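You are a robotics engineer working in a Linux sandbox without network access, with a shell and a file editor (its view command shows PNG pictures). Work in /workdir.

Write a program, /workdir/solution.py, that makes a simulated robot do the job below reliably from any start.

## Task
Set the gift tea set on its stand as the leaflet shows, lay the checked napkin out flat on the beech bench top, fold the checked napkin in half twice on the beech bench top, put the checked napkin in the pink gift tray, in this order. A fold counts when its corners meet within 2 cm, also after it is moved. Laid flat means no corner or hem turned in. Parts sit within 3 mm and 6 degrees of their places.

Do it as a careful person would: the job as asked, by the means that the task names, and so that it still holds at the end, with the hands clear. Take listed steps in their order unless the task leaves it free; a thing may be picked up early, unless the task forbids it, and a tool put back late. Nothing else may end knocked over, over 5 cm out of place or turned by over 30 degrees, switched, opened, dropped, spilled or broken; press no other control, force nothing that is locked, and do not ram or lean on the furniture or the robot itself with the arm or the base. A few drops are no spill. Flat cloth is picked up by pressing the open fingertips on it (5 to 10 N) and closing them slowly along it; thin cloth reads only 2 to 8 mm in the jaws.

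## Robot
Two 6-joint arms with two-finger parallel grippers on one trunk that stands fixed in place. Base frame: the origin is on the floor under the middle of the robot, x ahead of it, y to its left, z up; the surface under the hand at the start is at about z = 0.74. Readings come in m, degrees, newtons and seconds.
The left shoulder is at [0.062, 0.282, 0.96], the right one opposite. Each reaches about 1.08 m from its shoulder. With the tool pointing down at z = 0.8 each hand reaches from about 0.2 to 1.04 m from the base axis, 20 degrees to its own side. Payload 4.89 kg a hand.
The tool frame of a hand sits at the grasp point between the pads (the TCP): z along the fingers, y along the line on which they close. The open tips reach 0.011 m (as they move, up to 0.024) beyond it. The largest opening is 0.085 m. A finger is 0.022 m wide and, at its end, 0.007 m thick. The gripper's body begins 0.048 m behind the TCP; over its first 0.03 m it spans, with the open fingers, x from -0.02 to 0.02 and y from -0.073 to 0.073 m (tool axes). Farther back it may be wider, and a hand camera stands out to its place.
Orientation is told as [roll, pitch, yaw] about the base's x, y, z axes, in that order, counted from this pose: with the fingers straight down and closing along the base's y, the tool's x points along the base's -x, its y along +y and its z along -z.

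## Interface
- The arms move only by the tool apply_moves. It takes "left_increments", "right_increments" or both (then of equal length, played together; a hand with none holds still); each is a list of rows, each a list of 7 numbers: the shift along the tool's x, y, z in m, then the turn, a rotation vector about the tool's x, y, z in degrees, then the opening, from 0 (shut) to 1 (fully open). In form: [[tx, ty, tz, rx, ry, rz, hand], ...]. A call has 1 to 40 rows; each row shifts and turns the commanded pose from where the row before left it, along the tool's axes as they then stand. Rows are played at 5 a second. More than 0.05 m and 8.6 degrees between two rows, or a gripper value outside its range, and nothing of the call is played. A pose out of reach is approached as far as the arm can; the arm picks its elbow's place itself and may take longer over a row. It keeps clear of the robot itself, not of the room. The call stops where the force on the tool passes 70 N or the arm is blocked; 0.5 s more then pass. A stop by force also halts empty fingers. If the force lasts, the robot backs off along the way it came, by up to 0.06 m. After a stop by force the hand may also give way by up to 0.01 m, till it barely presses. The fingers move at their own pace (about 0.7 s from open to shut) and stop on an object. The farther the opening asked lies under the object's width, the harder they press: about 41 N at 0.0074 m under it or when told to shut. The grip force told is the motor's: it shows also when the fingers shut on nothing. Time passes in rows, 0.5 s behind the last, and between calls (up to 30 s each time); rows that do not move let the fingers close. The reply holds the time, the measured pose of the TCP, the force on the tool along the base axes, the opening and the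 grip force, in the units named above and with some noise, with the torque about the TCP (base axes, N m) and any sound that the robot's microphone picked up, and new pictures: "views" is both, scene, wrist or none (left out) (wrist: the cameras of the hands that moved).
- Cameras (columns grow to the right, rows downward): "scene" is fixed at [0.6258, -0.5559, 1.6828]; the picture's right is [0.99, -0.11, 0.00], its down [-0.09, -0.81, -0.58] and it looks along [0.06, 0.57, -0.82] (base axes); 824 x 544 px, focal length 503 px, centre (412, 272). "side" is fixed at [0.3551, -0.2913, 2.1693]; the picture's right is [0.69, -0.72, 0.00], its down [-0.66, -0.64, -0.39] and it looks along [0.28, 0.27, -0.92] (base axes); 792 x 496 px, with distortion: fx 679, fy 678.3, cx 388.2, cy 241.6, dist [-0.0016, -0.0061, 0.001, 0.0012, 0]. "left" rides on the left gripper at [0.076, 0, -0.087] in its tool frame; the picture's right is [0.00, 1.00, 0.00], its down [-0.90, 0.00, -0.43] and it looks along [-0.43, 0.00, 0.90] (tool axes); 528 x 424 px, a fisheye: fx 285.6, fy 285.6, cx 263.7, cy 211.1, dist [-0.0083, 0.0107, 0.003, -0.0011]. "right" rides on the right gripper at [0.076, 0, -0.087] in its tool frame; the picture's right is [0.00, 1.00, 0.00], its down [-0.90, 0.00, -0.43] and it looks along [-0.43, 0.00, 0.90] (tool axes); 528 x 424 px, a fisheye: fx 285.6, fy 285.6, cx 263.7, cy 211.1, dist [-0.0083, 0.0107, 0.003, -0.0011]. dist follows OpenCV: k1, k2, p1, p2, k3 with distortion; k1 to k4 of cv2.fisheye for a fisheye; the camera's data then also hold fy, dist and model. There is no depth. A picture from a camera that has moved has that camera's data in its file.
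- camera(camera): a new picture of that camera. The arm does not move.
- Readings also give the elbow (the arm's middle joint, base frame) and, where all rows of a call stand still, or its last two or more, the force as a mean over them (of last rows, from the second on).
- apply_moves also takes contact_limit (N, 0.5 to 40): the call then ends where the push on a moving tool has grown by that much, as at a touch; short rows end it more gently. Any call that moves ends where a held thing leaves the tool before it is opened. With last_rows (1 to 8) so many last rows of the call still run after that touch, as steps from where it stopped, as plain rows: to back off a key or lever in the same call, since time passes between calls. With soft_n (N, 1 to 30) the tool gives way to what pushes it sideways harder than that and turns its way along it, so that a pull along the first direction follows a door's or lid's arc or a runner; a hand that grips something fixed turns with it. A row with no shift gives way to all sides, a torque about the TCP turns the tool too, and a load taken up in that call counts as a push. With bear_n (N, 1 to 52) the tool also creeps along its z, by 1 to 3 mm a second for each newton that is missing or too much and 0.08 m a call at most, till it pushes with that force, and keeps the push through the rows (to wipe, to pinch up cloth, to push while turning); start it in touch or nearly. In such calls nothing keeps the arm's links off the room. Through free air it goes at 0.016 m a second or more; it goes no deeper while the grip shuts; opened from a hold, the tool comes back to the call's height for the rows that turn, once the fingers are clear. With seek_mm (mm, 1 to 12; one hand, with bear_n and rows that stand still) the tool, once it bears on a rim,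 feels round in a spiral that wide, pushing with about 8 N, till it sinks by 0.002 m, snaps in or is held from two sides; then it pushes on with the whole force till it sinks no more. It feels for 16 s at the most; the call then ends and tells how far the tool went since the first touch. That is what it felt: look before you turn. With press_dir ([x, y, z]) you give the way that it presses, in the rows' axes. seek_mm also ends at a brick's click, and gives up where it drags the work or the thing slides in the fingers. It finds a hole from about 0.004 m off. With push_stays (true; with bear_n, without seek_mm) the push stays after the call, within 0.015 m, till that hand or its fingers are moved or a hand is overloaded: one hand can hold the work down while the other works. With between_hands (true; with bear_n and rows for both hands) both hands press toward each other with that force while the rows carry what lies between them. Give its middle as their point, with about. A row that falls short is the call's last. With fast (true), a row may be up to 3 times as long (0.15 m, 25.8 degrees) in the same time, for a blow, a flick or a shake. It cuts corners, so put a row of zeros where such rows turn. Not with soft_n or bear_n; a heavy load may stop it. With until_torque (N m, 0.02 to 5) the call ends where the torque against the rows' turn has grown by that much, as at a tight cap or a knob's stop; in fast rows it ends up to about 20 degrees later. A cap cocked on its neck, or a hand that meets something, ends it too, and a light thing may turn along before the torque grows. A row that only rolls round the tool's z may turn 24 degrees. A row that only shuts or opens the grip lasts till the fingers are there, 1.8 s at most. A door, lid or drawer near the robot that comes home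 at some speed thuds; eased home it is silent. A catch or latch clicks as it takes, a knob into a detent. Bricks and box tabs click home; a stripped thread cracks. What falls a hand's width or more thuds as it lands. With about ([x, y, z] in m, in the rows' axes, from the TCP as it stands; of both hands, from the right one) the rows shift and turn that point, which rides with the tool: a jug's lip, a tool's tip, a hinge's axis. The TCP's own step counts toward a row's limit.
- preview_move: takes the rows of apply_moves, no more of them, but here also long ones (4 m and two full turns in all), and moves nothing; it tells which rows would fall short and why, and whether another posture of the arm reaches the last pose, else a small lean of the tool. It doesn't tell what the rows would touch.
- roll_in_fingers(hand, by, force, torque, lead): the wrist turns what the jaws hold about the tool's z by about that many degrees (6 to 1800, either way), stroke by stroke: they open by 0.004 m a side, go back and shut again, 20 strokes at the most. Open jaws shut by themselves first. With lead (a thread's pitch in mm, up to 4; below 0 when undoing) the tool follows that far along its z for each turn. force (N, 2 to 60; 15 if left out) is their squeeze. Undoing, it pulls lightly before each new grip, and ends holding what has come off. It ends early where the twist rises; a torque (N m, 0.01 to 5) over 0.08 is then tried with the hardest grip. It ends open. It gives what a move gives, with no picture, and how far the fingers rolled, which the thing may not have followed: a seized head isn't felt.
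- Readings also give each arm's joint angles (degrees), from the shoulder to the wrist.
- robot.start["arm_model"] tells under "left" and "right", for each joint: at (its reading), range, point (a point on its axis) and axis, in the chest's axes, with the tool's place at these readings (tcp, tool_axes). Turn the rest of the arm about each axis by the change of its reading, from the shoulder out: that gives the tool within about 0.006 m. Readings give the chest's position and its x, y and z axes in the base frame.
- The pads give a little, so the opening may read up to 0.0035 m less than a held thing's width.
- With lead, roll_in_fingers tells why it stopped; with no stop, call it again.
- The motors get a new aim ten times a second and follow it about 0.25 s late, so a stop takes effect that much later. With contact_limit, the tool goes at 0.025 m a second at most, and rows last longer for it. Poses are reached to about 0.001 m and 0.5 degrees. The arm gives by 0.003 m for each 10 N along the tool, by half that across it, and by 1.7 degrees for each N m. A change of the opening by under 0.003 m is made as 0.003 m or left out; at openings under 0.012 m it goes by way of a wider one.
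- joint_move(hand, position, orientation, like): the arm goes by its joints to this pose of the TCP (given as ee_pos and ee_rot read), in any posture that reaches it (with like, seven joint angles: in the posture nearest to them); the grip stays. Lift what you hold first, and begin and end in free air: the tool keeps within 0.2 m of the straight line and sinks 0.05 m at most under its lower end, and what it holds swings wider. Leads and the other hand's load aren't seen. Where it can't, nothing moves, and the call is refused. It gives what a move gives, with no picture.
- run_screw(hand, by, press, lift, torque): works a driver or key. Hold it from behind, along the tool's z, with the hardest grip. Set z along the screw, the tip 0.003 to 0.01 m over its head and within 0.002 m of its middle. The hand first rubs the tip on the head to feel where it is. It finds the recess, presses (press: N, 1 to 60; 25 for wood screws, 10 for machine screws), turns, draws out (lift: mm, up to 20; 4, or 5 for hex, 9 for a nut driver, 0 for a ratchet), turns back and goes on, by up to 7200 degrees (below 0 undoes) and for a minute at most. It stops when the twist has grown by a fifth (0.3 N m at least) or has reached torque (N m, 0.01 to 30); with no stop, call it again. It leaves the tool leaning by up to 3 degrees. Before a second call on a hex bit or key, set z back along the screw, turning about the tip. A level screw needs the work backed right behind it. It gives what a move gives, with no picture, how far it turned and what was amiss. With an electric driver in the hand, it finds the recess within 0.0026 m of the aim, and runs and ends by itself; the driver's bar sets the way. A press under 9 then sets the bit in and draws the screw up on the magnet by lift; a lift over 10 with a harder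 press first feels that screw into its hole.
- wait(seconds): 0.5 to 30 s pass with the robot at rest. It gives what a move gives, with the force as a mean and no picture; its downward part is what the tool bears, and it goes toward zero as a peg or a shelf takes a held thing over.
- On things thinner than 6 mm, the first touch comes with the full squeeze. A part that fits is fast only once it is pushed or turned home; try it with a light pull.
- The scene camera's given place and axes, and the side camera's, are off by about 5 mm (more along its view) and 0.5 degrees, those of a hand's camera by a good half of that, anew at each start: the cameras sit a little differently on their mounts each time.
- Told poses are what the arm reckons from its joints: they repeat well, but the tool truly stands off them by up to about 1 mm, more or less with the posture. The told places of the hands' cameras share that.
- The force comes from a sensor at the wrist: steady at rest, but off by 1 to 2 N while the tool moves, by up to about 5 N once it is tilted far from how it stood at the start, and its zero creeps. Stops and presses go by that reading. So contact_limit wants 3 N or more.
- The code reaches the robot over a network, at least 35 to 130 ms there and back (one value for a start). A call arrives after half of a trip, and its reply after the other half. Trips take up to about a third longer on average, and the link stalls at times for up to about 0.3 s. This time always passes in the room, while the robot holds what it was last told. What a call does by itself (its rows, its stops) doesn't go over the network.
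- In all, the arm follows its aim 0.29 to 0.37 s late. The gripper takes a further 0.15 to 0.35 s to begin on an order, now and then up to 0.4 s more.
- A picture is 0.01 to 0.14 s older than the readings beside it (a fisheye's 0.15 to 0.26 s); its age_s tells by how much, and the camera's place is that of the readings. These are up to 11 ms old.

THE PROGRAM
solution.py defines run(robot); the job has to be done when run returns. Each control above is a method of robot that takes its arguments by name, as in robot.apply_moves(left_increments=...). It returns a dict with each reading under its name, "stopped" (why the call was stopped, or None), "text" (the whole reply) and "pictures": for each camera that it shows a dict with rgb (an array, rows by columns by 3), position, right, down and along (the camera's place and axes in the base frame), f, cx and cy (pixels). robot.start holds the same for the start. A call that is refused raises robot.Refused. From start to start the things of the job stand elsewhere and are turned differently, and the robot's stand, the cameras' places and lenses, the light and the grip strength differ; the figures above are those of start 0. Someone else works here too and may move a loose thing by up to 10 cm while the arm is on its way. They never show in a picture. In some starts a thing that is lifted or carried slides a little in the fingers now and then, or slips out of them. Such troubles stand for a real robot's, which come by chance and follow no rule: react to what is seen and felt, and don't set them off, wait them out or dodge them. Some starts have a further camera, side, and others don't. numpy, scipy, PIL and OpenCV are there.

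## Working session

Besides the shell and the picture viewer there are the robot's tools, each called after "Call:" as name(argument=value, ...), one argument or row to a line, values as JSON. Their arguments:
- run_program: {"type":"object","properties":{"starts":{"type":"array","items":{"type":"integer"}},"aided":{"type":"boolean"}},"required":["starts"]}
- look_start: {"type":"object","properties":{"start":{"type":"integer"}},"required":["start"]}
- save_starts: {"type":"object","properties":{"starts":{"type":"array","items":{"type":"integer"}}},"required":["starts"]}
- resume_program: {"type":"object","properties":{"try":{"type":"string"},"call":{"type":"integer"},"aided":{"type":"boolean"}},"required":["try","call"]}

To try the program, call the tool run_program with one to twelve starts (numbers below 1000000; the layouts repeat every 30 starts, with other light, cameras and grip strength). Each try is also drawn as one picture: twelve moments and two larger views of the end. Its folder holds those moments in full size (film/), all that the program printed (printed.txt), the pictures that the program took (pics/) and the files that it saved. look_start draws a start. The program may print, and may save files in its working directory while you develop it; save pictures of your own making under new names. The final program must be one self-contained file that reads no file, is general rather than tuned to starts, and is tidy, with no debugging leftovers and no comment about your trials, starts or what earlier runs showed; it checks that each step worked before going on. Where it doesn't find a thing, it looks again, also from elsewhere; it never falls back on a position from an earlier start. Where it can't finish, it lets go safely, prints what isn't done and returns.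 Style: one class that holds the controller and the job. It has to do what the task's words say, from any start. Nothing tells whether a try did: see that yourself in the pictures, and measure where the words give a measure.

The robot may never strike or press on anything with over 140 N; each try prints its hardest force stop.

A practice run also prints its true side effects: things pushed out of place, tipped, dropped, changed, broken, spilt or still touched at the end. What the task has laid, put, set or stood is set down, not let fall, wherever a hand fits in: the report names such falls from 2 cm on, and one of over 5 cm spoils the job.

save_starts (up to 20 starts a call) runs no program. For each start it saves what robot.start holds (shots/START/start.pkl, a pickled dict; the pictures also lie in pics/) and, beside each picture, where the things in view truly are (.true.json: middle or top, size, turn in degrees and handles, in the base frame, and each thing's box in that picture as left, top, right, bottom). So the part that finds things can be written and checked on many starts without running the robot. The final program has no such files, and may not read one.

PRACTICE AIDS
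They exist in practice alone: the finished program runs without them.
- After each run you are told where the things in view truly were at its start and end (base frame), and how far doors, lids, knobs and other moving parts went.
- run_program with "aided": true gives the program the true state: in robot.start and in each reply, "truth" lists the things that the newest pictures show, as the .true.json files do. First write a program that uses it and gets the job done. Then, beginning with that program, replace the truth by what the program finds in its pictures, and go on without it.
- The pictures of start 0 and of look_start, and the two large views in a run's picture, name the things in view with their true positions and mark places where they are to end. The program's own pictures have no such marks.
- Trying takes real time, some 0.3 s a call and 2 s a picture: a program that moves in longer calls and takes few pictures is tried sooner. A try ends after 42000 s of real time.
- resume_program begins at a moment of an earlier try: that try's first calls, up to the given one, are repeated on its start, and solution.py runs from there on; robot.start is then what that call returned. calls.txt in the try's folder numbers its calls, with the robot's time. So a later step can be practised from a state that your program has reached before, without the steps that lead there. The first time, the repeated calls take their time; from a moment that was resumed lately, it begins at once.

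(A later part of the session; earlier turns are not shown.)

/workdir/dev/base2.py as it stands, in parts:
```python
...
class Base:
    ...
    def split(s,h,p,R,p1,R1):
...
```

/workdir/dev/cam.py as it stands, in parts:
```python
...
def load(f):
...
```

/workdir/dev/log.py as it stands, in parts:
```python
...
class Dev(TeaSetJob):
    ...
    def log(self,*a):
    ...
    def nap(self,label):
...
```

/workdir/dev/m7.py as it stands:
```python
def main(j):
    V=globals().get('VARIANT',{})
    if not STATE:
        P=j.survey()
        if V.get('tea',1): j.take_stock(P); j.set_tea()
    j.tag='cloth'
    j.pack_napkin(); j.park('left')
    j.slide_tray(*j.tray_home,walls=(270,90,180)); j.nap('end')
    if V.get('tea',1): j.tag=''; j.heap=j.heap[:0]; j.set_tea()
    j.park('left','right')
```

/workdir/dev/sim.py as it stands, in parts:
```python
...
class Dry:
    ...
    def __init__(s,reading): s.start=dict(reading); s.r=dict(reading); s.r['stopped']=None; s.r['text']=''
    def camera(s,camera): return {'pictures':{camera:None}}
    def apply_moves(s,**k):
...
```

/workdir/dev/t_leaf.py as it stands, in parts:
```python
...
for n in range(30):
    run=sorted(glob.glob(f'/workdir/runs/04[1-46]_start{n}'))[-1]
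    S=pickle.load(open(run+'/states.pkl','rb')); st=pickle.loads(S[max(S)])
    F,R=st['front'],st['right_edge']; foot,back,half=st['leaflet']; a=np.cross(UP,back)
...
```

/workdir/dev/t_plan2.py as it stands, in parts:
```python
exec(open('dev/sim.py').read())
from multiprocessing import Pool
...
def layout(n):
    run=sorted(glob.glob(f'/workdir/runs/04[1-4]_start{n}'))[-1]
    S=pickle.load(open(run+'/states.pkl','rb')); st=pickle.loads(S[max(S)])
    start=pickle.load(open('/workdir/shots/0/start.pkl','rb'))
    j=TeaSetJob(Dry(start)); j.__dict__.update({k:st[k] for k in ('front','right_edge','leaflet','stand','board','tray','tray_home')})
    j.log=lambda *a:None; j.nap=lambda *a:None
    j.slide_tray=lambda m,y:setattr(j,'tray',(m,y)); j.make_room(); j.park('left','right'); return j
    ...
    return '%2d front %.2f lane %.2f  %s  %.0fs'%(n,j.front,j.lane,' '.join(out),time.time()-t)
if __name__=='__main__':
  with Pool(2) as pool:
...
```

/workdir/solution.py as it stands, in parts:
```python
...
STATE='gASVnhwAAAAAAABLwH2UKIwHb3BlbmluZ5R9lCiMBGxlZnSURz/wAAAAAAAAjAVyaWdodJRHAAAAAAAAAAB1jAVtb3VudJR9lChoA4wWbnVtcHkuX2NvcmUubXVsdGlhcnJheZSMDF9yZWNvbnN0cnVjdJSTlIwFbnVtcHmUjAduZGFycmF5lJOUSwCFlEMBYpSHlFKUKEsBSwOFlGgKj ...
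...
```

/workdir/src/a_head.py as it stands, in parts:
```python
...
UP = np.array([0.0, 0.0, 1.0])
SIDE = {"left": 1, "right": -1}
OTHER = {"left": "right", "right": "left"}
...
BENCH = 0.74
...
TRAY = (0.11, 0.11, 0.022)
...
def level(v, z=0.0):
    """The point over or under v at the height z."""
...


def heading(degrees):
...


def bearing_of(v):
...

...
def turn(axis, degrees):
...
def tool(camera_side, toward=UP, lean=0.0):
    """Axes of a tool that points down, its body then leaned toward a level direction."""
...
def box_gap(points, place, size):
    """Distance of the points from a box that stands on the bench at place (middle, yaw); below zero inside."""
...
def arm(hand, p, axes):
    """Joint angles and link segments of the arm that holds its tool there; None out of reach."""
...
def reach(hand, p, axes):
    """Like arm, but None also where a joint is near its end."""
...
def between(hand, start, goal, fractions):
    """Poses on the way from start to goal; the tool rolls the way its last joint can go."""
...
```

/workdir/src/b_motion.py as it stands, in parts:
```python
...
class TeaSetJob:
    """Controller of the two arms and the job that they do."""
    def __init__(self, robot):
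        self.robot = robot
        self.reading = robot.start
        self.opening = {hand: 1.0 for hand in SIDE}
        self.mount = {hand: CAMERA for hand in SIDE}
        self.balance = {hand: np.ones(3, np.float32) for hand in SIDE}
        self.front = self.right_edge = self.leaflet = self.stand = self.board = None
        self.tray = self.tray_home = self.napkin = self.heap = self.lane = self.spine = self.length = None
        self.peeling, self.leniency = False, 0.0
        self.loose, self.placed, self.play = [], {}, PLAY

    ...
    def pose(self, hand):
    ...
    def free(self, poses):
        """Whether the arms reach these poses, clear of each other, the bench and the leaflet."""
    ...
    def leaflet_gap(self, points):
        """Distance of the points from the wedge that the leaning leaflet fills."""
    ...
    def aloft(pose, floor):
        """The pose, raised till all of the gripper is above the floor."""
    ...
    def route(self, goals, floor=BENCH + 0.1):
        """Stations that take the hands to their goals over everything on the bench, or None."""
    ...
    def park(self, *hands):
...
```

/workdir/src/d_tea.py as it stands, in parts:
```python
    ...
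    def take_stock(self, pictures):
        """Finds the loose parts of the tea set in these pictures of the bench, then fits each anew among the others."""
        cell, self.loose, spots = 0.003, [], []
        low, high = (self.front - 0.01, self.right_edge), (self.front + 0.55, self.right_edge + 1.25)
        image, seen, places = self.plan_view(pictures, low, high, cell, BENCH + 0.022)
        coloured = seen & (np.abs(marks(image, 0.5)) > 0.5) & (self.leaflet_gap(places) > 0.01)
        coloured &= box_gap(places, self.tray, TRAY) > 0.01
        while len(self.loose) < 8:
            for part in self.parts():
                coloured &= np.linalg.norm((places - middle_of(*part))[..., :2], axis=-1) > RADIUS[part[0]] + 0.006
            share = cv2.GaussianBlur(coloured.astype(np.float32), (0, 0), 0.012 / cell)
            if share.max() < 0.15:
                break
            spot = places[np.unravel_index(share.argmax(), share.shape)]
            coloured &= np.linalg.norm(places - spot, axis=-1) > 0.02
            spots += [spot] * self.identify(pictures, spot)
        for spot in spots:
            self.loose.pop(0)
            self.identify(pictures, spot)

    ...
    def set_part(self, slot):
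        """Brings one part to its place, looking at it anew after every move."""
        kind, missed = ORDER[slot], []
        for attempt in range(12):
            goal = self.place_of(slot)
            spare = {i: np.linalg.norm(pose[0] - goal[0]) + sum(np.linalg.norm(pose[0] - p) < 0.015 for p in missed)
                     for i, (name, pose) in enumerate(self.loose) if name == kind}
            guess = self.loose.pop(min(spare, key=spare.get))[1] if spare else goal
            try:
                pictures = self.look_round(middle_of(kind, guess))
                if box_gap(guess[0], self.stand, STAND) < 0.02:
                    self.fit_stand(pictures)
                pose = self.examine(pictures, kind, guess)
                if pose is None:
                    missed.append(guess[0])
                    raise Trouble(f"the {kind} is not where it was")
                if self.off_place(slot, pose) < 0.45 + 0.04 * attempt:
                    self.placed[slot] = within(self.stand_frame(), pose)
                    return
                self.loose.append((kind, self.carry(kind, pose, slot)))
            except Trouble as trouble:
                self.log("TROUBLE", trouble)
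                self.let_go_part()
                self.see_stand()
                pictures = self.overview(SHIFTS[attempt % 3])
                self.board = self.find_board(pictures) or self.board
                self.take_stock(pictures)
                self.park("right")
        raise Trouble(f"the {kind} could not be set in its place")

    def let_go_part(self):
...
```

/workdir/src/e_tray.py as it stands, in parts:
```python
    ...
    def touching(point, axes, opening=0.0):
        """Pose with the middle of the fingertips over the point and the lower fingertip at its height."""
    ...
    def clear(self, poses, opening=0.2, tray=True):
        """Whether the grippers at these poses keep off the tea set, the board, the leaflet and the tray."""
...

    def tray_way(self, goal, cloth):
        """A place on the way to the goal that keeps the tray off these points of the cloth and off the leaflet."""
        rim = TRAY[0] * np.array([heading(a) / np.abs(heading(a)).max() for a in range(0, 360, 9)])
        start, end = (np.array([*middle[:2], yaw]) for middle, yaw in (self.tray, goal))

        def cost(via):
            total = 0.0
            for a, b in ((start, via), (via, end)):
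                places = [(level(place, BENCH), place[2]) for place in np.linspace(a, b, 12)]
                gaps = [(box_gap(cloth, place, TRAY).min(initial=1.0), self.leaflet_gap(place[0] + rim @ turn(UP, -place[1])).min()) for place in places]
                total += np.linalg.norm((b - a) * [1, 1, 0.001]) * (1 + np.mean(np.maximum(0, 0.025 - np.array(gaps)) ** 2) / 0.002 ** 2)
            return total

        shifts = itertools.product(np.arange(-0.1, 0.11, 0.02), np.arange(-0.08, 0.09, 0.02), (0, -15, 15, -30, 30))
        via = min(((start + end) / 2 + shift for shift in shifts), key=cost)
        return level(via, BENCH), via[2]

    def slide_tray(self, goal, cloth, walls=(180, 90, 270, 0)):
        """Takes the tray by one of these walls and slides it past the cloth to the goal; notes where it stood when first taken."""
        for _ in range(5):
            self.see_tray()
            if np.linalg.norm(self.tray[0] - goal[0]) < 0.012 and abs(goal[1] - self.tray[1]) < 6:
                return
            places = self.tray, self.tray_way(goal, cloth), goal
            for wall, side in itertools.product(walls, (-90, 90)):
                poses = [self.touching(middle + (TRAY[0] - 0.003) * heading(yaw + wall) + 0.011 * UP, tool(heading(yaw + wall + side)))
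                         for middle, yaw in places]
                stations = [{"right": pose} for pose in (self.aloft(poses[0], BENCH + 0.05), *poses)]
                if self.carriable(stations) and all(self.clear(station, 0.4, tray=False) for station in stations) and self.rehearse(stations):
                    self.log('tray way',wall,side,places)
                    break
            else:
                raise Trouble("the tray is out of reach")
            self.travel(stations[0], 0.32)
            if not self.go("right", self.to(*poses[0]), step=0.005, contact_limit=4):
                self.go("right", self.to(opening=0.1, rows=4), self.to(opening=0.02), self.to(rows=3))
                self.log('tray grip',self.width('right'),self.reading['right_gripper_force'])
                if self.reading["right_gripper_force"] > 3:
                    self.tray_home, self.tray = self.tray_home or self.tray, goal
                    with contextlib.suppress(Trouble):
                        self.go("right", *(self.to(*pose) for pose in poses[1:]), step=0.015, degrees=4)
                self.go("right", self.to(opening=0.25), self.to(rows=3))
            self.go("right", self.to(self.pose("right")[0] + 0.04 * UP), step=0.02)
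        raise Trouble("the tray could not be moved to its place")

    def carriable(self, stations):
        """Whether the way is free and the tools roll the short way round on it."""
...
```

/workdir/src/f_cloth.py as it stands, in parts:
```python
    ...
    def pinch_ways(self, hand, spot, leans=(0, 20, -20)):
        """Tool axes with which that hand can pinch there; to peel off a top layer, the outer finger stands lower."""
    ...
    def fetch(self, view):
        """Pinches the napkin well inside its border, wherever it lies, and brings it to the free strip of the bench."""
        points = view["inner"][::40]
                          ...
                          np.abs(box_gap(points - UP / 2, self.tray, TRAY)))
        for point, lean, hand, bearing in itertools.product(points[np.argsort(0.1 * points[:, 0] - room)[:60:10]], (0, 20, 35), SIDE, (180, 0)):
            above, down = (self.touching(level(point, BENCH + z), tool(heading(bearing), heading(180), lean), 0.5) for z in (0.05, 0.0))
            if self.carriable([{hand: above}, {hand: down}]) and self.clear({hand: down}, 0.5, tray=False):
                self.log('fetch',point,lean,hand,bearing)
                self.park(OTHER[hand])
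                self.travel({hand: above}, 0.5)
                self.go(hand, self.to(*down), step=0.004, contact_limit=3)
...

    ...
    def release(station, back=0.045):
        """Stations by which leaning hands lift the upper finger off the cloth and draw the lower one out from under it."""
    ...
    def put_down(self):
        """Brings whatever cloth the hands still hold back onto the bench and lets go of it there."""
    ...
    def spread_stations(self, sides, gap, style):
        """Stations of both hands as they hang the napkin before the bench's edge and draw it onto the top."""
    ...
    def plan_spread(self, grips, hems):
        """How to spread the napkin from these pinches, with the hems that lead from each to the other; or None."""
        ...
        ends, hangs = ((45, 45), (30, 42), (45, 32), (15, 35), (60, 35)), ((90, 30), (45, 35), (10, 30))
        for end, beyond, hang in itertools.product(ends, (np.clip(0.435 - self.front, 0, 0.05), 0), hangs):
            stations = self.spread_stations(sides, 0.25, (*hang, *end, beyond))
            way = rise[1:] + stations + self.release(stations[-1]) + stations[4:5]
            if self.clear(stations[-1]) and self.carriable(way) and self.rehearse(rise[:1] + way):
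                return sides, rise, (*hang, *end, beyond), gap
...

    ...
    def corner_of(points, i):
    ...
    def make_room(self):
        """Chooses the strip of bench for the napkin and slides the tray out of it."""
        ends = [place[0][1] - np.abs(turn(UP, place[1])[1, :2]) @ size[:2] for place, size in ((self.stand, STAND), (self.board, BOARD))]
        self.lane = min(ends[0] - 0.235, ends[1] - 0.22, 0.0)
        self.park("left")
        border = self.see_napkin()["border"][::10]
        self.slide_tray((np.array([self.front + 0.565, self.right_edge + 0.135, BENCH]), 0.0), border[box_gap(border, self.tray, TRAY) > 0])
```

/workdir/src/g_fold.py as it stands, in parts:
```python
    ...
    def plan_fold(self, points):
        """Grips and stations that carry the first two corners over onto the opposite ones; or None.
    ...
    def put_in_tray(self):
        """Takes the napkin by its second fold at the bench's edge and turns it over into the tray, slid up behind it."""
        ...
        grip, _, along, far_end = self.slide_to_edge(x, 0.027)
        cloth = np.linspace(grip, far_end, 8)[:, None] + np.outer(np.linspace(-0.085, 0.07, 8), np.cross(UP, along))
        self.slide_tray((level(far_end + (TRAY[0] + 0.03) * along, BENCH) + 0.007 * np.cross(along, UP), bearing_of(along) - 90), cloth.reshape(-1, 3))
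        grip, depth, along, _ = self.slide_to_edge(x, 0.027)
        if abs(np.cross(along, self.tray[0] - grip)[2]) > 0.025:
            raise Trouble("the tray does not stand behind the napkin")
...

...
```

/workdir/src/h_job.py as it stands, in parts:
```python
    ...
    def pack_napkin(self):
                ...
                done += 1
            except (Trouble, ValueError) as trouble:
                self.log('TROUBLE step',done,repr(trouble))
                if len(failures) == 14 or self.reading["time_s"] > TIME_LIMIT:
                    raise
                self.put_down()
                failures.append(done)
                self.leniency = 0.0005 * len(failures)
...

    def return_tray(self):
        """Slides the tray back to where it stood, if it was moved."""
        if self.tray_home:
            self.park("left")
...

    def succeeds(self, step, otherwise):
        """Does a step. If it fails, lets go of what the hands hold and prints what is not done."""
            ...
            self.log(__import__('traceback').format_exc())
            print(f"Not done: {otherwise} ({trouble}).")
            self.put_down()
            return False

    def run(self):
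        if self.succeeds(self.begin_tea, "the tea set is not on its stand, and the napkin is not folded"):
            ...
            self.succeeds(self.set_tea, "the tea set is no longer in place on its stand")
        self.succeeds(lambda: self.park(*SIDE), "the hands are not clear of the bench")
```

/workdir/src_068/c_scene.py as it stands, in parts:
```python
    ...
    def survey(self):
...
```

```bash
cd /workdir && python3 - <<'EOF'
def sub(f,a,b,n=1):
    s=open(f).read(); assert s.count(a)>=1,(f,a); assert n!=1 or s.count(a)==1,(f,a,s.count(a)); open(f,'w').write(s.replace(a,b))
f='src/g_fold.py'
sub(f,'''np.outer(np.linspace(-0.085, 0.07, 8), np.cross(UP, along))
        self.slide_tray((level(far_end + (TRAY[0] + 0.03) * along, BENCH) + 0.007 * np.cross(along, UP), bearing_of(along) - 90), cloth.reshape(-1, 3))''',
'''np.outer(np.linspace(-0.082, 0.082, 8), np.cross(UP, along))
        self.slide_tray((level(far_end + (TRAY[0] + 0.03) * along, BENCH), bearing_of(along) - 90), cloth.reshape(-1, 3))''')
sub(f,'self.tray[0] - grip)[2]) > 0.025','self.tray[0] - grip)[2]) > 0.018')
f='src/d_tea.py'
sub(f,'except Trouble as trouble:\n                self.log("TROUBLE", trouble)','except (Trouble, ValueError) as trouble:\n                self.log("TROUBLE", repr(trouble))')
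f='src/h_job.py'
sub(f,'''            print(f"Not done: {otherwise} ({trouble}).")
''','''            print(f"Not done: {otherwise} ({trouble}).")
        with contextlib.suppress(Exception):
            if self.reading["left_gripper_force"] > 8 and self.opening["left"] > 0.1:
                self.let_go_part()
''')
sub(f,'''            self.put_down()
            return False''','''            self.put_down()
        return False''')
sub('dev/sim.py',"    def camera(s,camera)","    def preview_move(s,**k): return {'text':'every row is in reach'}\n    def camera(s,camera)")
open('dev/m7.py','w').write('''def main(j):
    if not STATE: return j.run()
    j.tag='cloth'; j.leniency=0; j.length=getattr(j,'length',None) or 0.1485
    for s in globals().get('VARIANT',{}).get('steps',['pack_napkin','return_tray']): getattr(j,s)()
    j.nap('end')
''')
EOF
cat > dev/t_way.py <<'EOF'
exec(open('dev/sim.py').read())
from multiprocessing import Pool
import time
def layout(n):
    run=sorted(glob.glob(f'/workdir/runs/04[1-46]_start{n}')+glob.glob(f'/workdir/runs/06[178]_start{n}'))[-1]
    S=pickle.load(open(run+'/states.pkl','rb')); st=pickle.loads(S[min(40,max(S))])
    start=pickle.load(open('/workdir/shots/0/start.pkl','rb'))
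    j=TeaSetJob(Dry(start)); j.__dict__.update({k:st[k] for k in ('front','right_edge','leaflet','stand','board')}); j.tray=st['tray_home'] or st['tray']
    j.L=[]; j.log=lambda *a:j.L.append(a); j.nap=lambda *a:None; j.see_tray=lambda:None; j.robot.r['right_gripper_force']=30
    j.see_napkin=lambda:{'border':np.zeros((10,3))}; j.park('left','right'); return j
def true_leaf(n):
    for f in glob.glob(f'/workdir/shots/{n}/pics/*.true.json'):
        for l in json.load(open(f))['things']:
            if l['name']=='tea set leaflet':
                back=heading(l['yaw']+90); return (level(l['centre'],BENCH)-l['size'][1]/2*back,back,0.21)
def gaps(j,n,places,cloth):
    est=j.leaflet; j.leaflet=true_leaf(n) or est
    rim = TRAY[0] * np.array([heading(a) / np.abs(heading(a)).max() for a in range(0, 360, 3)])
    P=[np.array([*m[:2],y]) for m,y in places]; g=[]
    for a,b in zip(P,P[1:]):
        for p in np.linspace(a,b,40):
            pl=(level(p,BENCH),p[2]); g.append((box_gap(cloth,pl,TRAY).min(initial=1),j.leaflet_gap(pl[0]+rim@turn(UP,-p[2])).min()))
    j.leaflet=est; return (1000*np.min(g,0)).round()
def f(n):
    j=layout(n); out=[]; t=time.time(); F,R=j.front,j.right_edge
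    def way(cloth):
        l=[a for a in j.L if a[0]=='tray way'][-1]; v=l[3][1]
        out.append('w%3d via %.2f %.2f %3d gap %s'%(l[1],v[0][0]-F,v[0][1]-R,v[1],gaps(j,n,l[3],cloth)[-2+(len(cloth)==0):]))
    try:
        j.make_room(); way(np.zeros((0,3)))
        grip=np.array([F+0.093,R-0.015,BENCH+0.002]); along=heading(90); far=grip+0.1265*along
        j.slide_to_edge=lambda x,o:(grip,0.022,along,far); j.check_tray=lambda:None
        j.put_in_tray(); way(np.array([[F+0.1+u,R-0.04+v,BENCH] for u in np.linspace(-.075,.075,16) for v in np.linspace(0,.15,16)]))
        out.append(str([a[1:] for a in j.L if a[0]=='turning']))
        j.return_tray(); way(np.zeros((0,3)))
    except Trouble as e: out.append('!! '+str(e))
    return '%2d F%.2f %s %.0fs'%(n,F,' | '.join(out),time.time()-t)
if __name__=='__main__':
  with Pool(2) as pool:
    for l in pool.imap(f,range(30)): print(l)
EOF
OMP_NUM_THREADS=1 python3 dev/t_way.py
```

```text
 0 F0.44 w180 via 0.38 0.13   1 gap [96.] | w180 via 0.23 0.25 -15 gap [28. 59.] | [(-72, 43, 1)] | w 90 via 0.14 0.19   1 gap [241.] 2s
 1 F0.44 w180 via 0.38 0.16  16 gap [91.] | w180 via 0.23 0.25 -15 gap [28. 77.] | [(-72, 43, 1)] | w 90 via 0.14 0.21  16 gap [178.] 2s
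 2 F0.29 w 90 via 0.36 0.14   2 gap [77.] | w 90 via 0.23 0.25 -15 gap [28. 40.] | [(-72, 43, 1)] | w 90 via 0.12 0.20   2 gap [220.] 2s
 3 F0.34 w180 via 0.38 0.19  11 gap [72.] | w180 via 0.23 0.25 -15 gap [28. 83.] | [(-72, 43, 1)] | w 90 via 0.14 0.25  11 gap [174.] 2s
 4 F0.39 w180 via 0.37 0.20  -5 gap [158.] | w180 via 0.23 0.25 -15 gap [ 28. 153.] | [(-72, 43, 1)] | w 90 via 0.13 0.26  -5 gap [158.] 2s
 5 F0.44 w180 via 0.38 0.19  -5 gap [60.] | w180 via 0.23 0.25 -15 gap [28. 52.] | [(-72, 43, 1)] | w 90 via 0.15 0.25  -5 gap [94.] 2s
 6 F0.34 w180 via 0.35 0.16   6 gap [136.] | w180 via 0.23 0.25 -15 gap [ 28. 109.] | [(-72, 43, 1)] | w 90 via 0.12 0.22   6 gap [170.] 2s
 7 F0.44 w180 via 0.39 0.15   2 gap [30.] | w180 via 0.23 0.25 -15 gap [28. 20.] | [(-72, 43, 1)] | w 90 via 0.16 0.21   2 gap [212.] 2s
 8 F0.39 w180 via 0.36 0.15  -9 gap [34.] | w180 via 0.23 0.25 -15 gap [28. 29.] | [(-72, 43, 1)] | w 90 via 0.12 0.21  -9 gap [111.] 2s
 9 F0.34 w180 via 0.37 0.18   4 gap [85.] | w 90 via 0.23 0.25 -15 gap [28. 78.] | [(-72, 43, 1)] | w 90 via 0.14 0.24   4 gap [165.] 2s
10 F0.34 w180 via 0.36 0.18   0 gap [120.] | w180 via 0.23 0.25 -15 gap [ 28. 113.] | [(-72, 43, 1)] | w 90 via 0.12 0.24   0 gap [271.] 2s
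11 F0.44 w180 via 0.38 0.16 -15 gap [110.] | w180 via 0.23 0.25 -15 gap [28. 78.] | [(-72, 43, 1)] | w 90 via 0.14 0.22 -15 gap [192.] 2s
12 F0.44 w180 via 0.36 0.13   1 gap [56.] | w180 via 0.23 0.25 -15 gap [28. 43.] | [(-72, 43, 1)] | w 90 via 0.13 0.19   1 gap [142.] 2s
13 F0.44 w180 via 0.36 0.18  -2 gap [67.] | w180 via 0.23 0.25 -15 gap [28. 50.] | [(-72, 43, 1)] | w 90 via 0.12 0.24  -2 gap [150.] 2s
14 F0.34 w180 via 0.38 0.15   0 gap [150.] | w180 via 0.23 0.25 -15 gap [ 28. 102.] | [(-72, 43, 1)] | w 90 via 0.15 0.20   0 gap [196.] 2s
15 F0.34 w180 via 0.39 0.15  -3 gap [115.] | w180 via 0.23 0.25 -15 gap [28. 87.] | [(-72, 43, 1)] | w 90 via 0.15 0.21  -3 gap [206.] 2s
16 F0.29 w180 via 0.39 0.17 -11 gap [93.] | w180 via 0.25 0.23 -30 gap [17. 82.] | [(-72, 43, 1)] | w 90 via 0.13 0.25 -11 gap [167.] 2s
17 F0.44 w180 via 0.36 0.15   3 gap [71.] | w180 via 0.23 0.25 -15 gap [28. 45.] | [(-72, 43, 1)] | w 90 via 0.12 0.21   3 gap [235.] 2s
18 F0.39 w180 via 0.37 0.15   1 gap [220.] | w180 via 0.23 0.25 -15 gap [ 28. 148.] | [(-72, 43, 1)] | w 90 via 0.13 0.20   1 gap [169.] 2s
19 F0.29 w180 via 0.38 0.14   4 gap [47.] | w270 via 0.23 0.25 -15 gap [28. 39.] | [(-72, 43, 1)] | w 90 via 0.14 0.20   4 gap [110.] 2s
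20 F0.34 w180 via 0.39 0.15   1 gap [61.] | w180 via 0.23 0.25 -15 gap [28. 59.] | [(-72, 43, 1)] | w 90 via 0.16 0.21   1 gap [101.] 2s
21 F0.44 w180 via 0.37 0.15  -9 gap [77.] | w180 via 0.23 0.25 -15 gap [28. 77.] | [(-72, 43, 1)] | w 90 via 0.14 0.21  -9 gap [126.] 2s
22 F0.29 w 90 via 0.36 0.15  -9 gap [144.] | w 90 via 0.23 0.25 -15 gap [28. 89.] | [(-72, 43, 1)] | w 90 via 0.12 0.21  -9 gap [168.] 2s
23 F0.39 w180 via 0.48 0.10 -16 gap [96.] | w180 via 0.43 0.15 -30 gap [ 1. 94.] | [(-72, 43, 1)] | w 90 via 0.16 0.24  -1 gap [129.] 2s
24 F0.44 w180 via 0.37 0.20  -4 gap [87.] | w180 via 0.23 0.25 -15 gap [28. 87.] | [(-72, 43, 1)] | w 90 via 0.14 0.25  -4 gap [210.] 2s
25 F0.39 w180 via 0.38 0.18  -3 gap [117.] | w180 via 0.23 0.25 -15 gap [ 28. 111.] | [(-72, 43, 1)] | w 90 via 0.15 0.24  -3 gap [128.] 2s
26 F0.39 w180 via 0.37 0.15  10 gap [82.] | w180 via 0.23 0.25 -15 gap [28. 79.] | [(-72, 43, 1)] | w 90 via 0.13 0.21  10 gap [160.] 2s
27 F0.29 w 90 via 0.35 0.16   2 gap [86.] | w 90 via 0.23 0.25 -15 gap [28. 67.] | [(-72, 43, 1)] | w 90 via 0.12 0.22   2 gap [250.] 2s
28 F0.34 w180 via 0.47 0.06   8 gap [28.] | w270 via 0.43 0.15 -30 gap [ 1. 18.] | [(-72, 43, 1)] | w 90 via 0.14 0.20  -6 gap [169.] 2s
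29 F0.34 w180 via 0.36 0.18   1 gap [79.] | w180 via 0.23 0.25 -15 gap [28. 71.] | [(-72, 43, 1)] | w 90 via 0.12 0.24   1 gap [144.] 2s
```

```bash
cd /workdir && python3 - <<'EOF'
def sub(f,a,b,n=1):
    s=open(f).read(); assert s.count(a)>=1,(f,a); assert n!=1 or s.count(a)==1,(f,a,s.count(a)); open(f,'w').write(s.replace(a,b))
def cut(f,a,b,new):
    s=open(f).read(); i=s.index(a); k=s.index(b,i) if b else len(s); open(f,'w').write(s[:i]+new+s[k:])
f='src/e_tray.py'
cut(f,'    def tray_way','    def slide_tray','''    def tray_way(self, goal, cloth):
        """Places that take the tray to the goal, round these points of the cloth and round the leaflet."""
        rim = TRAY[0] * np.array([heading(a) / np.abs(heading(a)).max() for a in range(0, 360, 9)])
        start, end = (np.array([*middle[:2], yaw]) for middle, yaw in (self.tray, goal))

        def places(a, b):
            return [(level(place, BENCH), place[2]) for place in np.linspace(a, b, 10)]

        def cost(a, b):
            gaps = np.array([(box_gap(cloth, place, TRAY).min(initial=1.0), self.leaflet_gap(place[0] + rim @ turn(UP, -place[1])).min())
                             for place in places(a, b)])
            return np.linalg.norm((b - a) * [1, 1, 0.001]) * (1 + np.mean((np.maximum(0, 0.025 - gaps) / [0.0005, 0.002]) ** 2))

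        shifts = itertools.product(np.arange(-0.12, 0.13, 0.02), np.arange(-0.08, 0.09, 0.02), (0, -15, 15, -30, 30))
        via = min(((start + end) / 2 + shift for shift in shifts), key=lambda via: cost(start, via) + cost(via, end))
        return places(start, via)[::3] + places(via, end)[3::3]

''')
sub(f,'places = self.tray, self.tray_way(goal, cloth), goal','places = self.tray_way(goal, cloth)')
sub(f,"self.log('tray way',wall,side,places)","self.log('tray way',wall,side,places[::3])")
EOF
OMP_NUM_THREADS=1 python3 dev/t_way.py | cut -c1-150 | awk '{print}' | grep -v "w180 via 0.23 0.25 -15"
```

```text
 0 F0.44 w180 via 0.38 0.13   1 gap [96.] | w180 via 0.21 0.25 -15 gap [23. 61.] | [(-72, 43, 1)] | w 90 via 0.14 0.19   1 gap [241.] 2s
 1 F0.44 w180 via 0.38 0.16  16 gap [91.] | w180 via 0.21 0.25 -15 gap [23. 79.] | [(-72, 43, 1)] | w 90 via 0.14 0.21  16 gap [178.] 2s
 2 F0.29 w 90 via 0.36 0.14   2 gap [77.] | w 90 via 0.21 0.25 -15 gap [23. 44.] | [(-72, 43, 1)] | w 90 via 0.12 0.20   2 gap [220.] 2s
 3 F0.34 w180 via 0.38 0.19  11 gap [72.] | w180 via 0.21 0.25 -15 gap [23. 85.] | [(-72, 43, 1)] | w 90 via 0.14 0.25  11 gap [174.] 2s
 4 F0.39 w180 via 0.37 0.20  -5 gap [158.] | w180 via 0.21 0.25 -15 gap [ 23. 158.] | [(-72, 43, 1)] | w 90 via 0.13 0.26  -5 gap [158.] 2s
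 5 F0.44 w180 via 0.38 0.19  -5 gap [60.] | w180 via 0.21 0.25 -15 gap [23. 56.] | [(-72, 43, 1)] | w 90 via 0.15 0.25  -5 gap [94.] 2s
 6 F0.34 w180 via 0.35 0.16   6 gap [136.] | w180 via 0.21 0.25 -15 gap [ 23. 114.] | [(-72, 43, 1)] | w 90 via 0.12 0.22   6 gap [170.] 2s
 7 F0.44 w180 via 0.39 0.15   2 gap [30.] | w180 via 0.25 0.27 -30 gap [30. 19.] | [(-72, 43, 1)] | w 90 via 0.16 0.21   2 gap [212.] 2s
 8 F0.39 w180 via 0.36 0.15  -9 gap [34.] | w180 via 0.21 0.25 -15 gap [23. 33.] | [(-72, 43, 1)] | w 90 via 0.12 0.21  -9 gap [111.] 2s
 9 F0.34 w180 via 0.37 0.18   4 gap [85.] | w 90 via 0.21 0.25 -15 gap [23. 82.] | [(-72, 43, 1)] | w 90 via 0.14 0.24   4 gap [165.] 2s
10 F0.34 w180 via 0.36 0.18   0 gap [120.] | w180 via 0.21 0.25 -15 gap [ 23. 114.] | [(-72, 43, 1)] | w 90 via 0.12 0.24   0 gap [271.] 2s
11 F0.44 w180 via 0.38 0.16 -15 gap [110.] | w180 via 0.21 0.25 -15 gap [23. 81.] | [(-72, 43, 1)] | w 90 via 0.14 0.22 -15 gap [192.] 2s
12 F0.44 w180 via 0.36 0.13   1 gap [56.] | w180 via 0.21 0.25 -15 gap [23. 47.] | [(-72, 43, 1)] | w 90 via 0.13 0.19   1 gap [142.] 2s
13 F0.44 w180 via 0.36 0.18  -2 gap [67.] | w180 via 0.21 0.25 -15 gap [23. 54.] | [(-72, 43, 1)] | w 90 via 0.12 0.24  -2 gap [150.] 2s
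14 F0.34 w180 via 0.38 0.15   0 gap [150.] | w180 via 0.21 0.25 -15 gap [ 23. 106.] | [(-72, 43, 1)] | w 90 via 0.15 0.20   0 gap [196.] 2s
15 F0.34 w180 via 0.39 0.15  -3 gap [115.] | w180 via 0.21 0.25 -15 gap [23. 89.] | [(-72, 43, 1)] | w 90 via 0.15 0.21  -3 gap [206.] 2s
16 F0.29 w180 via 0.49 0.15 -11 gap [90.] | w180 via 0.25 0.25 -30 gap [25. 74.] | [(-72, 43, 1)] | w 90 via 0.13 0.25 -11 gap [167.] 2s
17 F0.44 w180 via 0.36 0.15   3 gap [71.] | w180 via 0.21 0.25 -15 gap [23. 46.] | [(-72, 43, 1)] | w 90 via 0.12 0.21   3 gap [235.] 2s
18 F0.39 w180 via 0.37 0.15   1 gap [220.] | w180 via 0.21 0.25 -15 gap [ 23. 152.] | [(-72, 43, 1)] | w 90 via 0.13 0.20   1 gap [169.] 2s
19 F0.29 w180 via 0.38 0.14   4 gap [47.] | w270 via 0.21 0.25 -15 gap [23. 43.] | [(-72, 43, 1)] | w 90 via 0.14 0.20   4 gap [110.] 2s
20 F0.34 w180 via 0.39 0.15   1 gap [61.] | w180 via 0.21 0.25 -15 gap [23. 61.] | [(-72, 43, 1)] | w 90 via 0.16 0.21   1 gap [101.] 2s
21 F0.44 w180 via 0.37 0.15  -9 gap [77.] | w180 via 0.21 0.25 -15 gap [23. 77.] | [(-72, 43, 1)] | w 90 via 0.14 0.21  -9 gap [126.] 2s
22 F0.29 w 90 via 0.36 0.15  -9 gap [144.] | w 90 via 0.21 0.25 -15 gap [23. 93.] | [(-72, 43, 1)] | w 90 via 0.12 0.21  -9 gap [168.] 2s
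23 F0.39 w180 via 0.48 0.10 -16 gap [96.] | w180 via 0.21 0.25 -30 gap [21. 90.] | [(-72, 43, 1)] | w 90 via 0.16 0.24  -1 gap [129.] 2s
24 F0.44 w180 via 0.37 0.20  -4 gap [87.] | w180 via 0.21 0.25 -15 gap [23. 89.] | [(-72, 43, 1)] | w 90 via 0.14 0.25  -4 gap [210.] 2s
25 F0.39 w180 via 0.38 0.18  -3 gap [117.] | w180 via 0.21 0.25 -15 gap [ 23. 116.] | [(-72, 43, 1)] | w 90 via 0.15 0.24  -3 gap [128.] 2s
26 F0.39 w180 via 0.37 0.15  10 gap [82.] | w180 via 0.21 0.25 -15 gap [23. 82.] | [(-72, 43, 1)] | w 90 via 0.13 0.21  10 gap [160.] 2s
27 F0.29 w 90 via 0.35 0.16   2 gap [86.] | w 90 via 0.21 0.25 -15 gap [23. 68.] | [(-72, 43, 1)] | w 90 via 0.12 0.22   2 gap [250.] 2s
28 F0.34 w180 via 0.49 0.06   8 gap [28.] | w270 via 0.23 0.25 -30 gap [23.  1.] | [(-72, 43, 1)] | w 90 via 0.14 0.20  -6 gap [169.] 2s
29 F0.34 w180 via 0.36 0.18   1 gap [79.] | w180 via 0.21 0.25 -15 gap [23. 76.] | [(-72, 43, 1)] | w 90 via 0.12 0.24   1 gap [144.] 2s
```

```bash
cd /workdir && cat > dev/m12.py <<'EOF'
def main(j):
    j.survey(); j.tag='cloth'
    j.succeeds(j.pack_napkin,'napkin'); j.succeeds(j.return_tray,'tray'); j.nap('end'); j.park(*SIDE)
TIME_LIMIT=1500
EOF
cat > dev/t_fetch.py <<'EOF'
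exec(open('dev/t_way.py').read().split('def true_leaf')[0])
def f(n):
    j=layout(n); out=[]; t=time.time(); F,R=j.front,j.right_edge; j.make_room()
    for c in (j.tray[0],np.array([F+0.1,R+0.05,BENCH]),np.array([F+0.05,j.lane,BENCH])):
        g=np.arange(-0.07,0.07,0.00125); inner=np.array([c+[u,v,0.002] for u in g for v in g]); e=np.arange(-.075,.075,.001)
        border=np.array([c+turn(UP,a)@[0.075,v,0.002] for a in (0,90,180,270) for v in e])
        try: j.fetch({'inner':inner,'border':border}); l=[a for a in j.L if a[0]=='fetch'][-1]; out.append('%s %s'%((l[1]-c).round(3)[:2],l[2:]))
        except Trouble as e: out.append('!! '+str(e))
    c=np.array([F+0.2,j.lane,BENCH]); P=np.array([c+0.148*np.array([u,v,0]) for u,v in ((-1,1),(-1,-1),(1,-1),(1,1))])
    grips={h:(j.corner_of(P,i),j.pinch_ways(h,j.corner_of(P,i))[0]) for h,i in (('left',3),('right',2))}
    pl=j.plan_spread(grips,{'left':heading(-90),'right':heading(90)}); out.append(str(pl and np.round(pl[2],3)))
    if pl: out.append('F%s'%(round(j.cost) if j.plan_fold(np.roll(P+[pl[2][4],0,0],-2,0)) else '-'))
    return '%2d F%.2f %s %.0fs'%(n,F,' | '.join(out),time.time()-t)
if __name__=='__main__':
  with Pool(2) as pool:
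    for l in pool.imap(f,(0,1,2,4,7,8,14,16,19,20,21,22,27,28)): print(l)
EOF
OMP_NUM_THREADS=1 python3 dev/t_fetch.py
```

```text
 0 F0.44 [-0.002  0.003] (20, 'right', 180) | [-0.002  0.003] (0, 'right', 180) | [-0.002  0.003] (0, 'left', 180) | [90. 30. 45. 45.  0.] | F0 1s
 1 F0.44 [-0.002  0.003] (20, 'right', 180) | [-0.002  0.003] (0, 'right', 180) | [-0.002  0.003] (0, 'left', 180) | [90. 30. 45. 45.  0.] | F0 1s
 2 F0.29 [-0.002  0.003] (0, 'right', 180) | [-0.002  0.003] (0, 'right', 180) | [-0.002  0.003] (0, 'left', 180) | [45 35 45 45  0] | F95 1s
 4 F0.39 !! no free way for the arm | !! no free way for the arm | [-0.002  0.003] (0, 'left', 180) | [90 30 45 45  0] | F30 1s
 7 F0.44 [-0.002  0.003] (20, 'right', 180) | [-0.002  0.003] (0, 'right', 180) | [-0.002  0.003] (0, 'left', 180) | [90. 30. 45. 45.  0.] | F0 1s
 8 F0.39 !! no free way for the arm | !! no free way for the arm | [-0.002  0.003] (0, 'left', 180) | [90 30 45 45  0] | F30 1s
14 F0.34 [-0.002  0.003] (0, 'right', 180) | [-0.002  0.003] (0, 'right', 180) | [-0.002  0.003] (0, 'left', 180) | [90 30 45 45  0] | F100 1s
16 F0.29 [-0.002  0.003] (0, 'right', 180) | [-0.002  0.003] (0, 'right', 180) | [-0.002  0.003] (0, 'left', 180) | [45 35 45 45  0] | F115 1s
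19 F0.29 [-0.002  0.003] (0, 'right', 180) | [-0.002  0.003] (0, 'right', 180) | [-0.002  0.003] (0, 'left', 180) | [45 35 45 45  0] | F95 1s
20 F0.34 [-0.002  0.003] (0, 'right', 180) | [-0.002  0.003] (0, 'right', 180) | [-0.002  0.003] (0, 'left', 180) | [45 35 45 45  0] | F56 1s
21 F0.44 [-0.002  0.003] (20, 'right', 180) | [-0.002  0.003] (0, 'right', 180) | [-0.002  0.003] (0, 'left', 180) | [90. 30. 45. 45.  0.] | F0 1s
22 F0.29 [-0.002  0.003] (0, 'right', 180) | [-0.002  0.003] (0, 'right', 180) | [-0.002  0.003] (0, 'left', 180) | [45 35 45 45  0] | F80 1s
27 F0.29 [-0.002  0.003] (0, 'right', 180) | [-0.002  0.003] (0, 'right', 180) | [-0.002  0.003] (0, 'left', 180) | [45 35 45 45  0] | F80 1s
28 F0.34 [-0.002  0.003] (0, 'right', 180) | [-0.002  0.003] (0, 'right', 180) | [-0.002  0.003] (0, 'left', 180) | [45 35 45 45  0] | F56 1s
```

```bash
cd /workdir && cat > /tmp/t.py <<'EOF'
exec(open('dev/t_way.py').read().split('def true_leaf')[0])
import traceback
j=layout(4); F,R=j.front,j.right_edge; j.make_room(); print(j.pose('right'),j.pose('left')[0])
c=np.array([F+0.1,R+0.05,BENCH])
g=np.arange(-0.07,0.07,0.00125); inner=np.array([c+[u,v,0.002] for u in g for v in g]); e=np.arange(-.075,.075,.001)
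border=np.array([c+turn(UP,a)@[0.075,v,0.002] for a in (0,90,180,270) for v in e])
try: j.fetch({'inner':inner,'border':border})
except Trouble: traceback.print_exc()
print(reach('right',*j.aloft(j.pose('right'),BENCH+0.1)) is None)
for n in (2,14,16,19,22):
    j=layout(n); j.make_room(); j.park('right'); o=[]
    for beyond in (0.05,0.035,0.02):
        st=j.spread_stations({'left':1,'right':-1},0.25,(45,35,45,45,beyond))
        o.append((beyond,[j.clear({h:st[-1][h]}) for h in SIDE],[int(j.free(s)) for s in st[-3:]+j.release(st[-1])]))
    print(n,o)
EOF
OMP_NUM_THREADS=1 python3 /tmp/t.py 2>&1 | cut -c1-260
```

```text
Traceback (most recent call last):
  File "/tmp/t.py", line 7, in <module>
    try: j.fetch({'inner':inner,'border':border})
         ~~~~~~~^^^^^^^^^^^^^^^^^^^^^^^^^^^^^^^^^
  File "all", line 1441, in fetch
  File "all", line 553, in travel
Trouble: no free way for the arm
(array([ 0.847 , -0.244 ,  0.8149]), array([[ 3.57269769e-13,  1.00000000e+00,  0.00000000e+00],
       [ 1.00000000e+00, -3.57269769e-13,  0.00000000e+00],
       [ 0.00000000e+00,  0.00000000e+00, -1.00000000e+00]])) [0.45 0.47 1.  ]
False
2 [(0.05, [True, False], [1, 1, 1, 1, 1, 1]), (0.035, [True, True], [1, 1, 1, 1, 1, 1]), (0.02, [True, True], [1, 1, 1, 1, 1, 1])]
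14 [(0.05, [True, False], [1, 1, 1, 1, 1, 1]), (0.035, [True, True], [1, 1, 1, 1, 1, 1]), (0.02, [True, True], [1, 1, 1, 1, 1, 1])]
16 [(0.05, [True, False], [1, 1, 1, 1, 1, 1]), (0.035, [True, True], [1, 1, 1, 1, 1, 1]), (0.02, [True, True], [1, 1, 1, 1, 1, 1])]
19 [(0.05, [True, False], [1, 1, 1, 1, 1, 1]), (0.035, [True, True], [1, 1, 1, 1, 1, 1]), (0.02, [True, True], [1, 1, 1, 1, 1, 1])]
22 [(0.05, [True, False], [1, 1, 1, 1, 1, 1]), (0.035, [True, True], [1, 1, 1, 1, 1, 1]), (0.02, [True, True], [1, 1, 1, 1, 1, 1])]
```

```bash
cd /workdir && cat > /tmp/t.py <<'EOF'
exec(open('dev/t_way.py').read().split('def true_leaf')[0])
j=layout(4); F,R=j.front,j.right_edge; j.make_room()
p=j.pose('right'); print(arm('right',*p)[0].round())
g=j.touching(np.array([F+0.1,R+0.05,BENCH+0.05]),tool(heading(180)),0.5); print(arm('right',*g)[0].round())
l=j.aloft(p,BENCH+0.1); a=j.aloft(g,BENCH+0.1)
for q in between('right',l,a,np.linspace(0,1,7)): print(q[0].round(3),arm('right',*q)[0].round(),j.free({'right':q}))
print(j.route({'right':g}) is None, [a for a in j.L if a[0]=='fetch'])
EOF
OMP_NUM_THREADS=1 python3 /tmp/t.py 2>&1 | cut -c1-260
```

```text
[  3.  53.  62. 114.  90.  93.]
[ -6.  13. 132. 145.  90.  -6.]
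[ 0.847 -0.244  0.864] [  3.  50.  59. 109.  90.  93.] True
[ 0.787 -0.258  0.864] [  2.  41.  75. 116.  90.  77.] True
[ 0.728 -0.272  0.864] [  1.  34.  88. 122.  90.  61.] True
[ 0.668 -0.286  0.864] [ -0.  27. 100. 126.  90.  45.] True
[ 0.608 -0.301  0.864] [ -2.  20. 110. 130.  90.  28.] True
[ 0.549 -0.315  0.864] [ -3.  13. 120. 133.  90.  12.] True
[ 0.489 -0.329  0.864] [ -6.   5. 130. 135.  90.  -6.] True
False []
```

```bash
cd /workdir && python3 - <<'EOF'
def sub(f,a,b,n=1):
    s=open(f).read(); assert s.count(a)>=1,(f,a); assert n!=1 or s.count(a)==1,(f,a,s.count(a)); open(f,'w').write(s.replace(a,b))
f='src/f_cloth.py'
sub(f,'''        for point, lean, hand, bearing in itertools.product(points[np.argsort(0.1 * points[:, 0] - room)[:60:10]], (0, 20, 35), SIDE, (180, 0)):''',
'''        self.park(*SIDE)
        for point, hand, lean, bearing in itertools.product(points[np.argsort(0.1 * points[:, 0] - room)[:60:10]], ("right", "left"), (0, 20, 35), (180, 0)):''')
sub(f,'''self.clear({hand: down}, 0.5, tray=False):
                self.log('fetch',point,lean,hand,bearing)
                self.park(OTHER[hand])
''','''self.clear({hand: down}, 0.5, tray=False) and self.route({hand: above}):
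                self.log('fetch',point,lean,hand,bearing)
''')
sub(f,'(np.clip(0.435 - self.front, 0, 0.05), 0), hangs)','(self.beyond, 0), hangs)')
sub(f,'if self.clear(stations[-1]) and self.carriable(way) and','if all(map(self.clear, way[-5:-1])) and self.carriable(way) and')
sub(f,'''        """Chooses the strip of bench for the napkin and slides the tray out of it."""
''','''        """Chooses the strip of bench for the napkin, farther back on a near bench, and slides the tray out of it."""
''')
sub(f,'''        self.lane = min(ends[0] - 0.235, ends[1] - 0.22, 0.0)
''','''        self.lane, self.beyond = min(ends[0] - 0.235, ends[1] - 0.22, 0.0), np.clip(0.435 - self.front, 0, 0.05)
''')
sub(f,'''        self.slide_tray((np.array([self.front + 0.565, self.right_edge + 0.135, BENCH]), 0.0), border[box_gap(border, self.tray, TRAY) > 0])''',
'''        corner = np.array([self.front + self.beyond + 0.565, self.right_edge + 0.135, BENCH])
        self.slide_tray((corner, 0.0), border[box_gap(border, self.tray, TRAY) > 0])''')
sub('src/b_motion.py','self.heap = self.lane = self.spine = self.length = None','self.heap = None\n        self.lane = self.beyond = self.spine = self.length = None')
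sub('src/e_tray.py','np.arange(-0.12, 0.13, 0.02)','np.arange(-0.14, 0.13, 0.02)')
EOF
sed -i 's/(0,1,2,4,7,8,14,16,19,20,21,22,27,28)/range(30)/' dev/t_fetch.py; OMP_NUM_THREADS=1 python3 dev/t_fetch.py | sed 's/\[-0.002  0.003\]//g'; OMP_NUM_THREADS=1 python3 dev/t_way.py | cut -d'|' -f2,3 | cut -c1-70 | paste - - 
```

```text
 0 F0.44  (20, 'right', 180) |  (0, 'right', 180) |  (0, 'right', 180) | [90. 30. 45. 45.  0.] | F0 1s
 1 F0.44  (20, 'right', 180) |  (0, 'right', 180) |  (0, 'right', 180) | [90. 30. 45. 45.  0.] | F0 1s
 2 F0.29  (0, 'right', 180) |  (0, 'right', 180) |  (0, 'right', 180) | [45.   35.   45.   45.    0.05] | F56 1s
 3 F0.34  (0, 'right', 180) |  (0, 'right', 180) |  (0, 'right', 180) | [9.0e+01 3.0e+01 4.5e+01 4.5e+01 5.0e-02] | F41 1s
 4 F0.39  (20, 'right', 180) |  (0, 'right', 180) |  (0, 'right', 180) | [90 30 45 45  0] | F30 1s
 5 F0.44  (20, 'right', 180) |  (0, 'right', 180) |  (0, 'right', 180) | [90. 30. 45. 45.  0.] | F0 1s
 6 F0.34  (0, 'right', 180) |  (0, 'right', 180) |  (0, 'right', 180) | [45 35 45 45  0] | F56 1s
 7 F0.44  (20, 'right', 180) |  (0, 'right', 180) |  (0, 'right', 180) | [90. 30. 45. 45.  0.] | F0 1s
 8 F0.39  (20, 'right', 180) |  (0, 'right', 180) |  (0, 'right', 180) | [90 30 45 45  0] | F30 1s
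 9 F0.34  (0, 'right', 180) |  (0, 'right', 180) |  (0, 'right', 180) | [45.   35.   45.   45.    0.05] | F30 1s
10 F0.34  (0, 'right', 180) |  (0, 'right', 180) |  (0, 'right', 180) | [45.   35.   45.   45.    0.05] | F45 1s
11 F0.44  (20, 'right', 180) |  (0, 'right', 180) |  (0, 'right', 180) | [90. 30. 45. 45.  0.] | F0 1s
12 F0.44  (20, 'right', 180) |  (0, 'right', 180) |  (0, 'right', 180) | [90. 30. 45. 32.  0.] | F15 2s
13 F0.44  (20, 'right', 180) |  (0, 'right', 180) |  (0, 'right', 180) | [90. 30. 45. 45.  0.] | F0 2s
14 F0.34  (0, 'right', 180) |  (0, 'right', 180) |  (0, 'right', 180) | [9.0e+01 3.0e+01 4.5e+01 4.5e+01 5.0e-02] | F52 1s
15 F0.34  (0, 'right', 180) |  (0, 'right', 180) |  (0, 'right', 180) | [45.   35.   45.   45.    0.05] | F60 1s
16 F0.29  (0, 'right', 180) |  (0, 'right', 180) |  (0, 'right', 180) | [45 35 45 45  0] | F115 1s
17 F0.44  (20, 'right', 180) |  (0, 'right', 180) |  (0, 'right', 180) | [90. 30. 45. 45.  0.] | F0 2s
18 F0.39  (20, 'right', 180) |  (0, 'right', 180) |  (0, 'right', 180) | [90 30 45 45  0] | F30 2s
19 F0.29  (0, 'right', 180) |  (0, 'right', 180) |  (0, 'right', 180) | [45 35 45 45  0] | F95 1s
20 F0.34  (0, 'right', 180) |  (0, 'right', 180) |  (0, 'right', 180) | [45 35 45 45  0] | F56 1s
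21 F0.44  (20, 'right', 180) |  (0, 'right', 180) |  (0, 'right', 180) | [90. 30. 45. 45.  0.] | F0 2s
22 F0.29  (0, 'right', 180) |  (0, 'right', 180) |  (0, 'right', 180) | [45.   35.   45.   45.    0.05] | F71 1s
23 F0.39  (20, 'right', 180) |  (0, 'right', 180) |  (0, 'right', 180) | [90 30 45 45  0] | F30 1s
24 F0.44  (20, 'right', 180) |  (0, 'right', 180) |  (0, 'right', 180) | [90. 30. 45. 45.  0.] | F0 1s
25 F0.39  (20, 'right', 180) |  (0, 'right', 180) |  (0, 'right', 180) | [90 30 45 45  0] | F41 1s
26 F0.39  (20, 'right', 180) |  (0, 'right', 180) |  (0, 'right', 180) | [9.0e+01 3.0e+01 4.5e+01 4.5e+01 4.5e-02] | F45 1s
27 F0.29  (0, 'right', 180) |  (0, 'right', 180) |  (0, 'right', 180) | [45.   35.   45.   45.    0.05] | F86 1s
28 F0.34  (0, 'right', 180) |  (0, 'right', 180) |  (0, 'right', 180) | [45.   35.   45.   45.    0.05] | F45 1s
29 F0.34  (0, 'right', 180) |  (0, 'right', 180) |  (0, 'right', 180) | [45.   35.   45.   45.    0.05] | F45 1s
 w180 via 0.21 0.25 -15 gap [23. 61.] | [(-72, 43, 1)] 	 w180 via 0.21 0.25 -15 gap [23. 79.] | [(-72, 43, 1)] 
 w 90 via 0.21 0.25 -15 gap [28. 40.] | [(-72, 43, 1)] 	 w180 via 0.21 0.25 -15 gap [28. 83.] | [(-72, 43, 1)] 
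 w180 via 0.21 0.25 -15 gap [ 28. 157.] | [(-72, 43, 1)] 	 w180 via 0.21 0.25 -15 gap [23. 56.] | [(-72, 43, 1)] 
 w180 via 0.21 0.25 -15 gap [ 28. 113.] | [(-72, 43, 1)] 	 w180 via 0.19 0.27 -15 gap [30. 16.] | [(-72, 43, 1)] 
 w180 via 0.27 0.25 -30 gap [26. 22.] | [(-72, 43, 1)] 	 w 90 via 0.21 0.25 -15 gap [28. 80.] | [(-72, 43, 1)] 
 w180 via 0.21 0.25 -15 gap [ 28. 111.] | [(-72, 43, 1)] 	 w180 via 0.21 0.25 -15 gap [23. 81.] | [(-72, 43, 1)] 
 w180 via 0.21 0.25 -15 gap [23. 47.] | [(-72, 43, 1)] 	 w180 via 0.21 0.25 -15 gap [23. 54.] | [(-72, 43, 1)] 
 w180 via 0.21 0.25 -15 gap [ 28. 102.] | [(-72, 43, 1)] 	 w180 via 0.21 0.25 -15 gap [28. 85.] | [(-72, 43, 1)] 
 w180 via 0.23 0.25 -30 gap [24. 72.] | [(-72, 43, 1)] 	 w180 via 0.21 0.25 -15 gap [23. 46.] | [(-72, 43, 1)] 
 w180 via 0.21 0.25 -15 gap [ 28. 152.] | [(-72, 43, 1)] 	 w270 via 0.21 0.25 -15 gap [28. 35.] | [(-72, 43, 1)] 
 w180 via 0.21 0.25 -15 gap [28. 49.] | [(-72, 43, 1)] 	 w180 via 0.21 0.25 -15 gap [23. 77.] | [(-72, 43, 1)] 
 w 90 via 0.21 0.25 -15 gap [28. 91.] | [(-72, 43, 1)] 	 w180 via 0.21 0.25 -30 gap [22. 85.] | [(-72, 43, 1)] 
 w180 via 0.21 0.25 -15 gap [23. 89.] | [(-72, 43, 1)] 	 w180 via 0.21 0.25 -15 gap [ 28. 105.] | [(-72, 43, 1)] 
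 w180 via 0.21 0.25 -15 gap [28. 70.] | [(-72, 43, 1)] 	 w 90 via 0.21 0.25 -15 gap [28. 65.] | [(-72, 43, 1)] 
 w270 via 0.21 0.25 -30 gap [22. -2.] | [(-72, 43, 1)] 	 w180 via 0.21 0.25 -15 gap [28. 67.] | [(-72, 43, 1)] 
```

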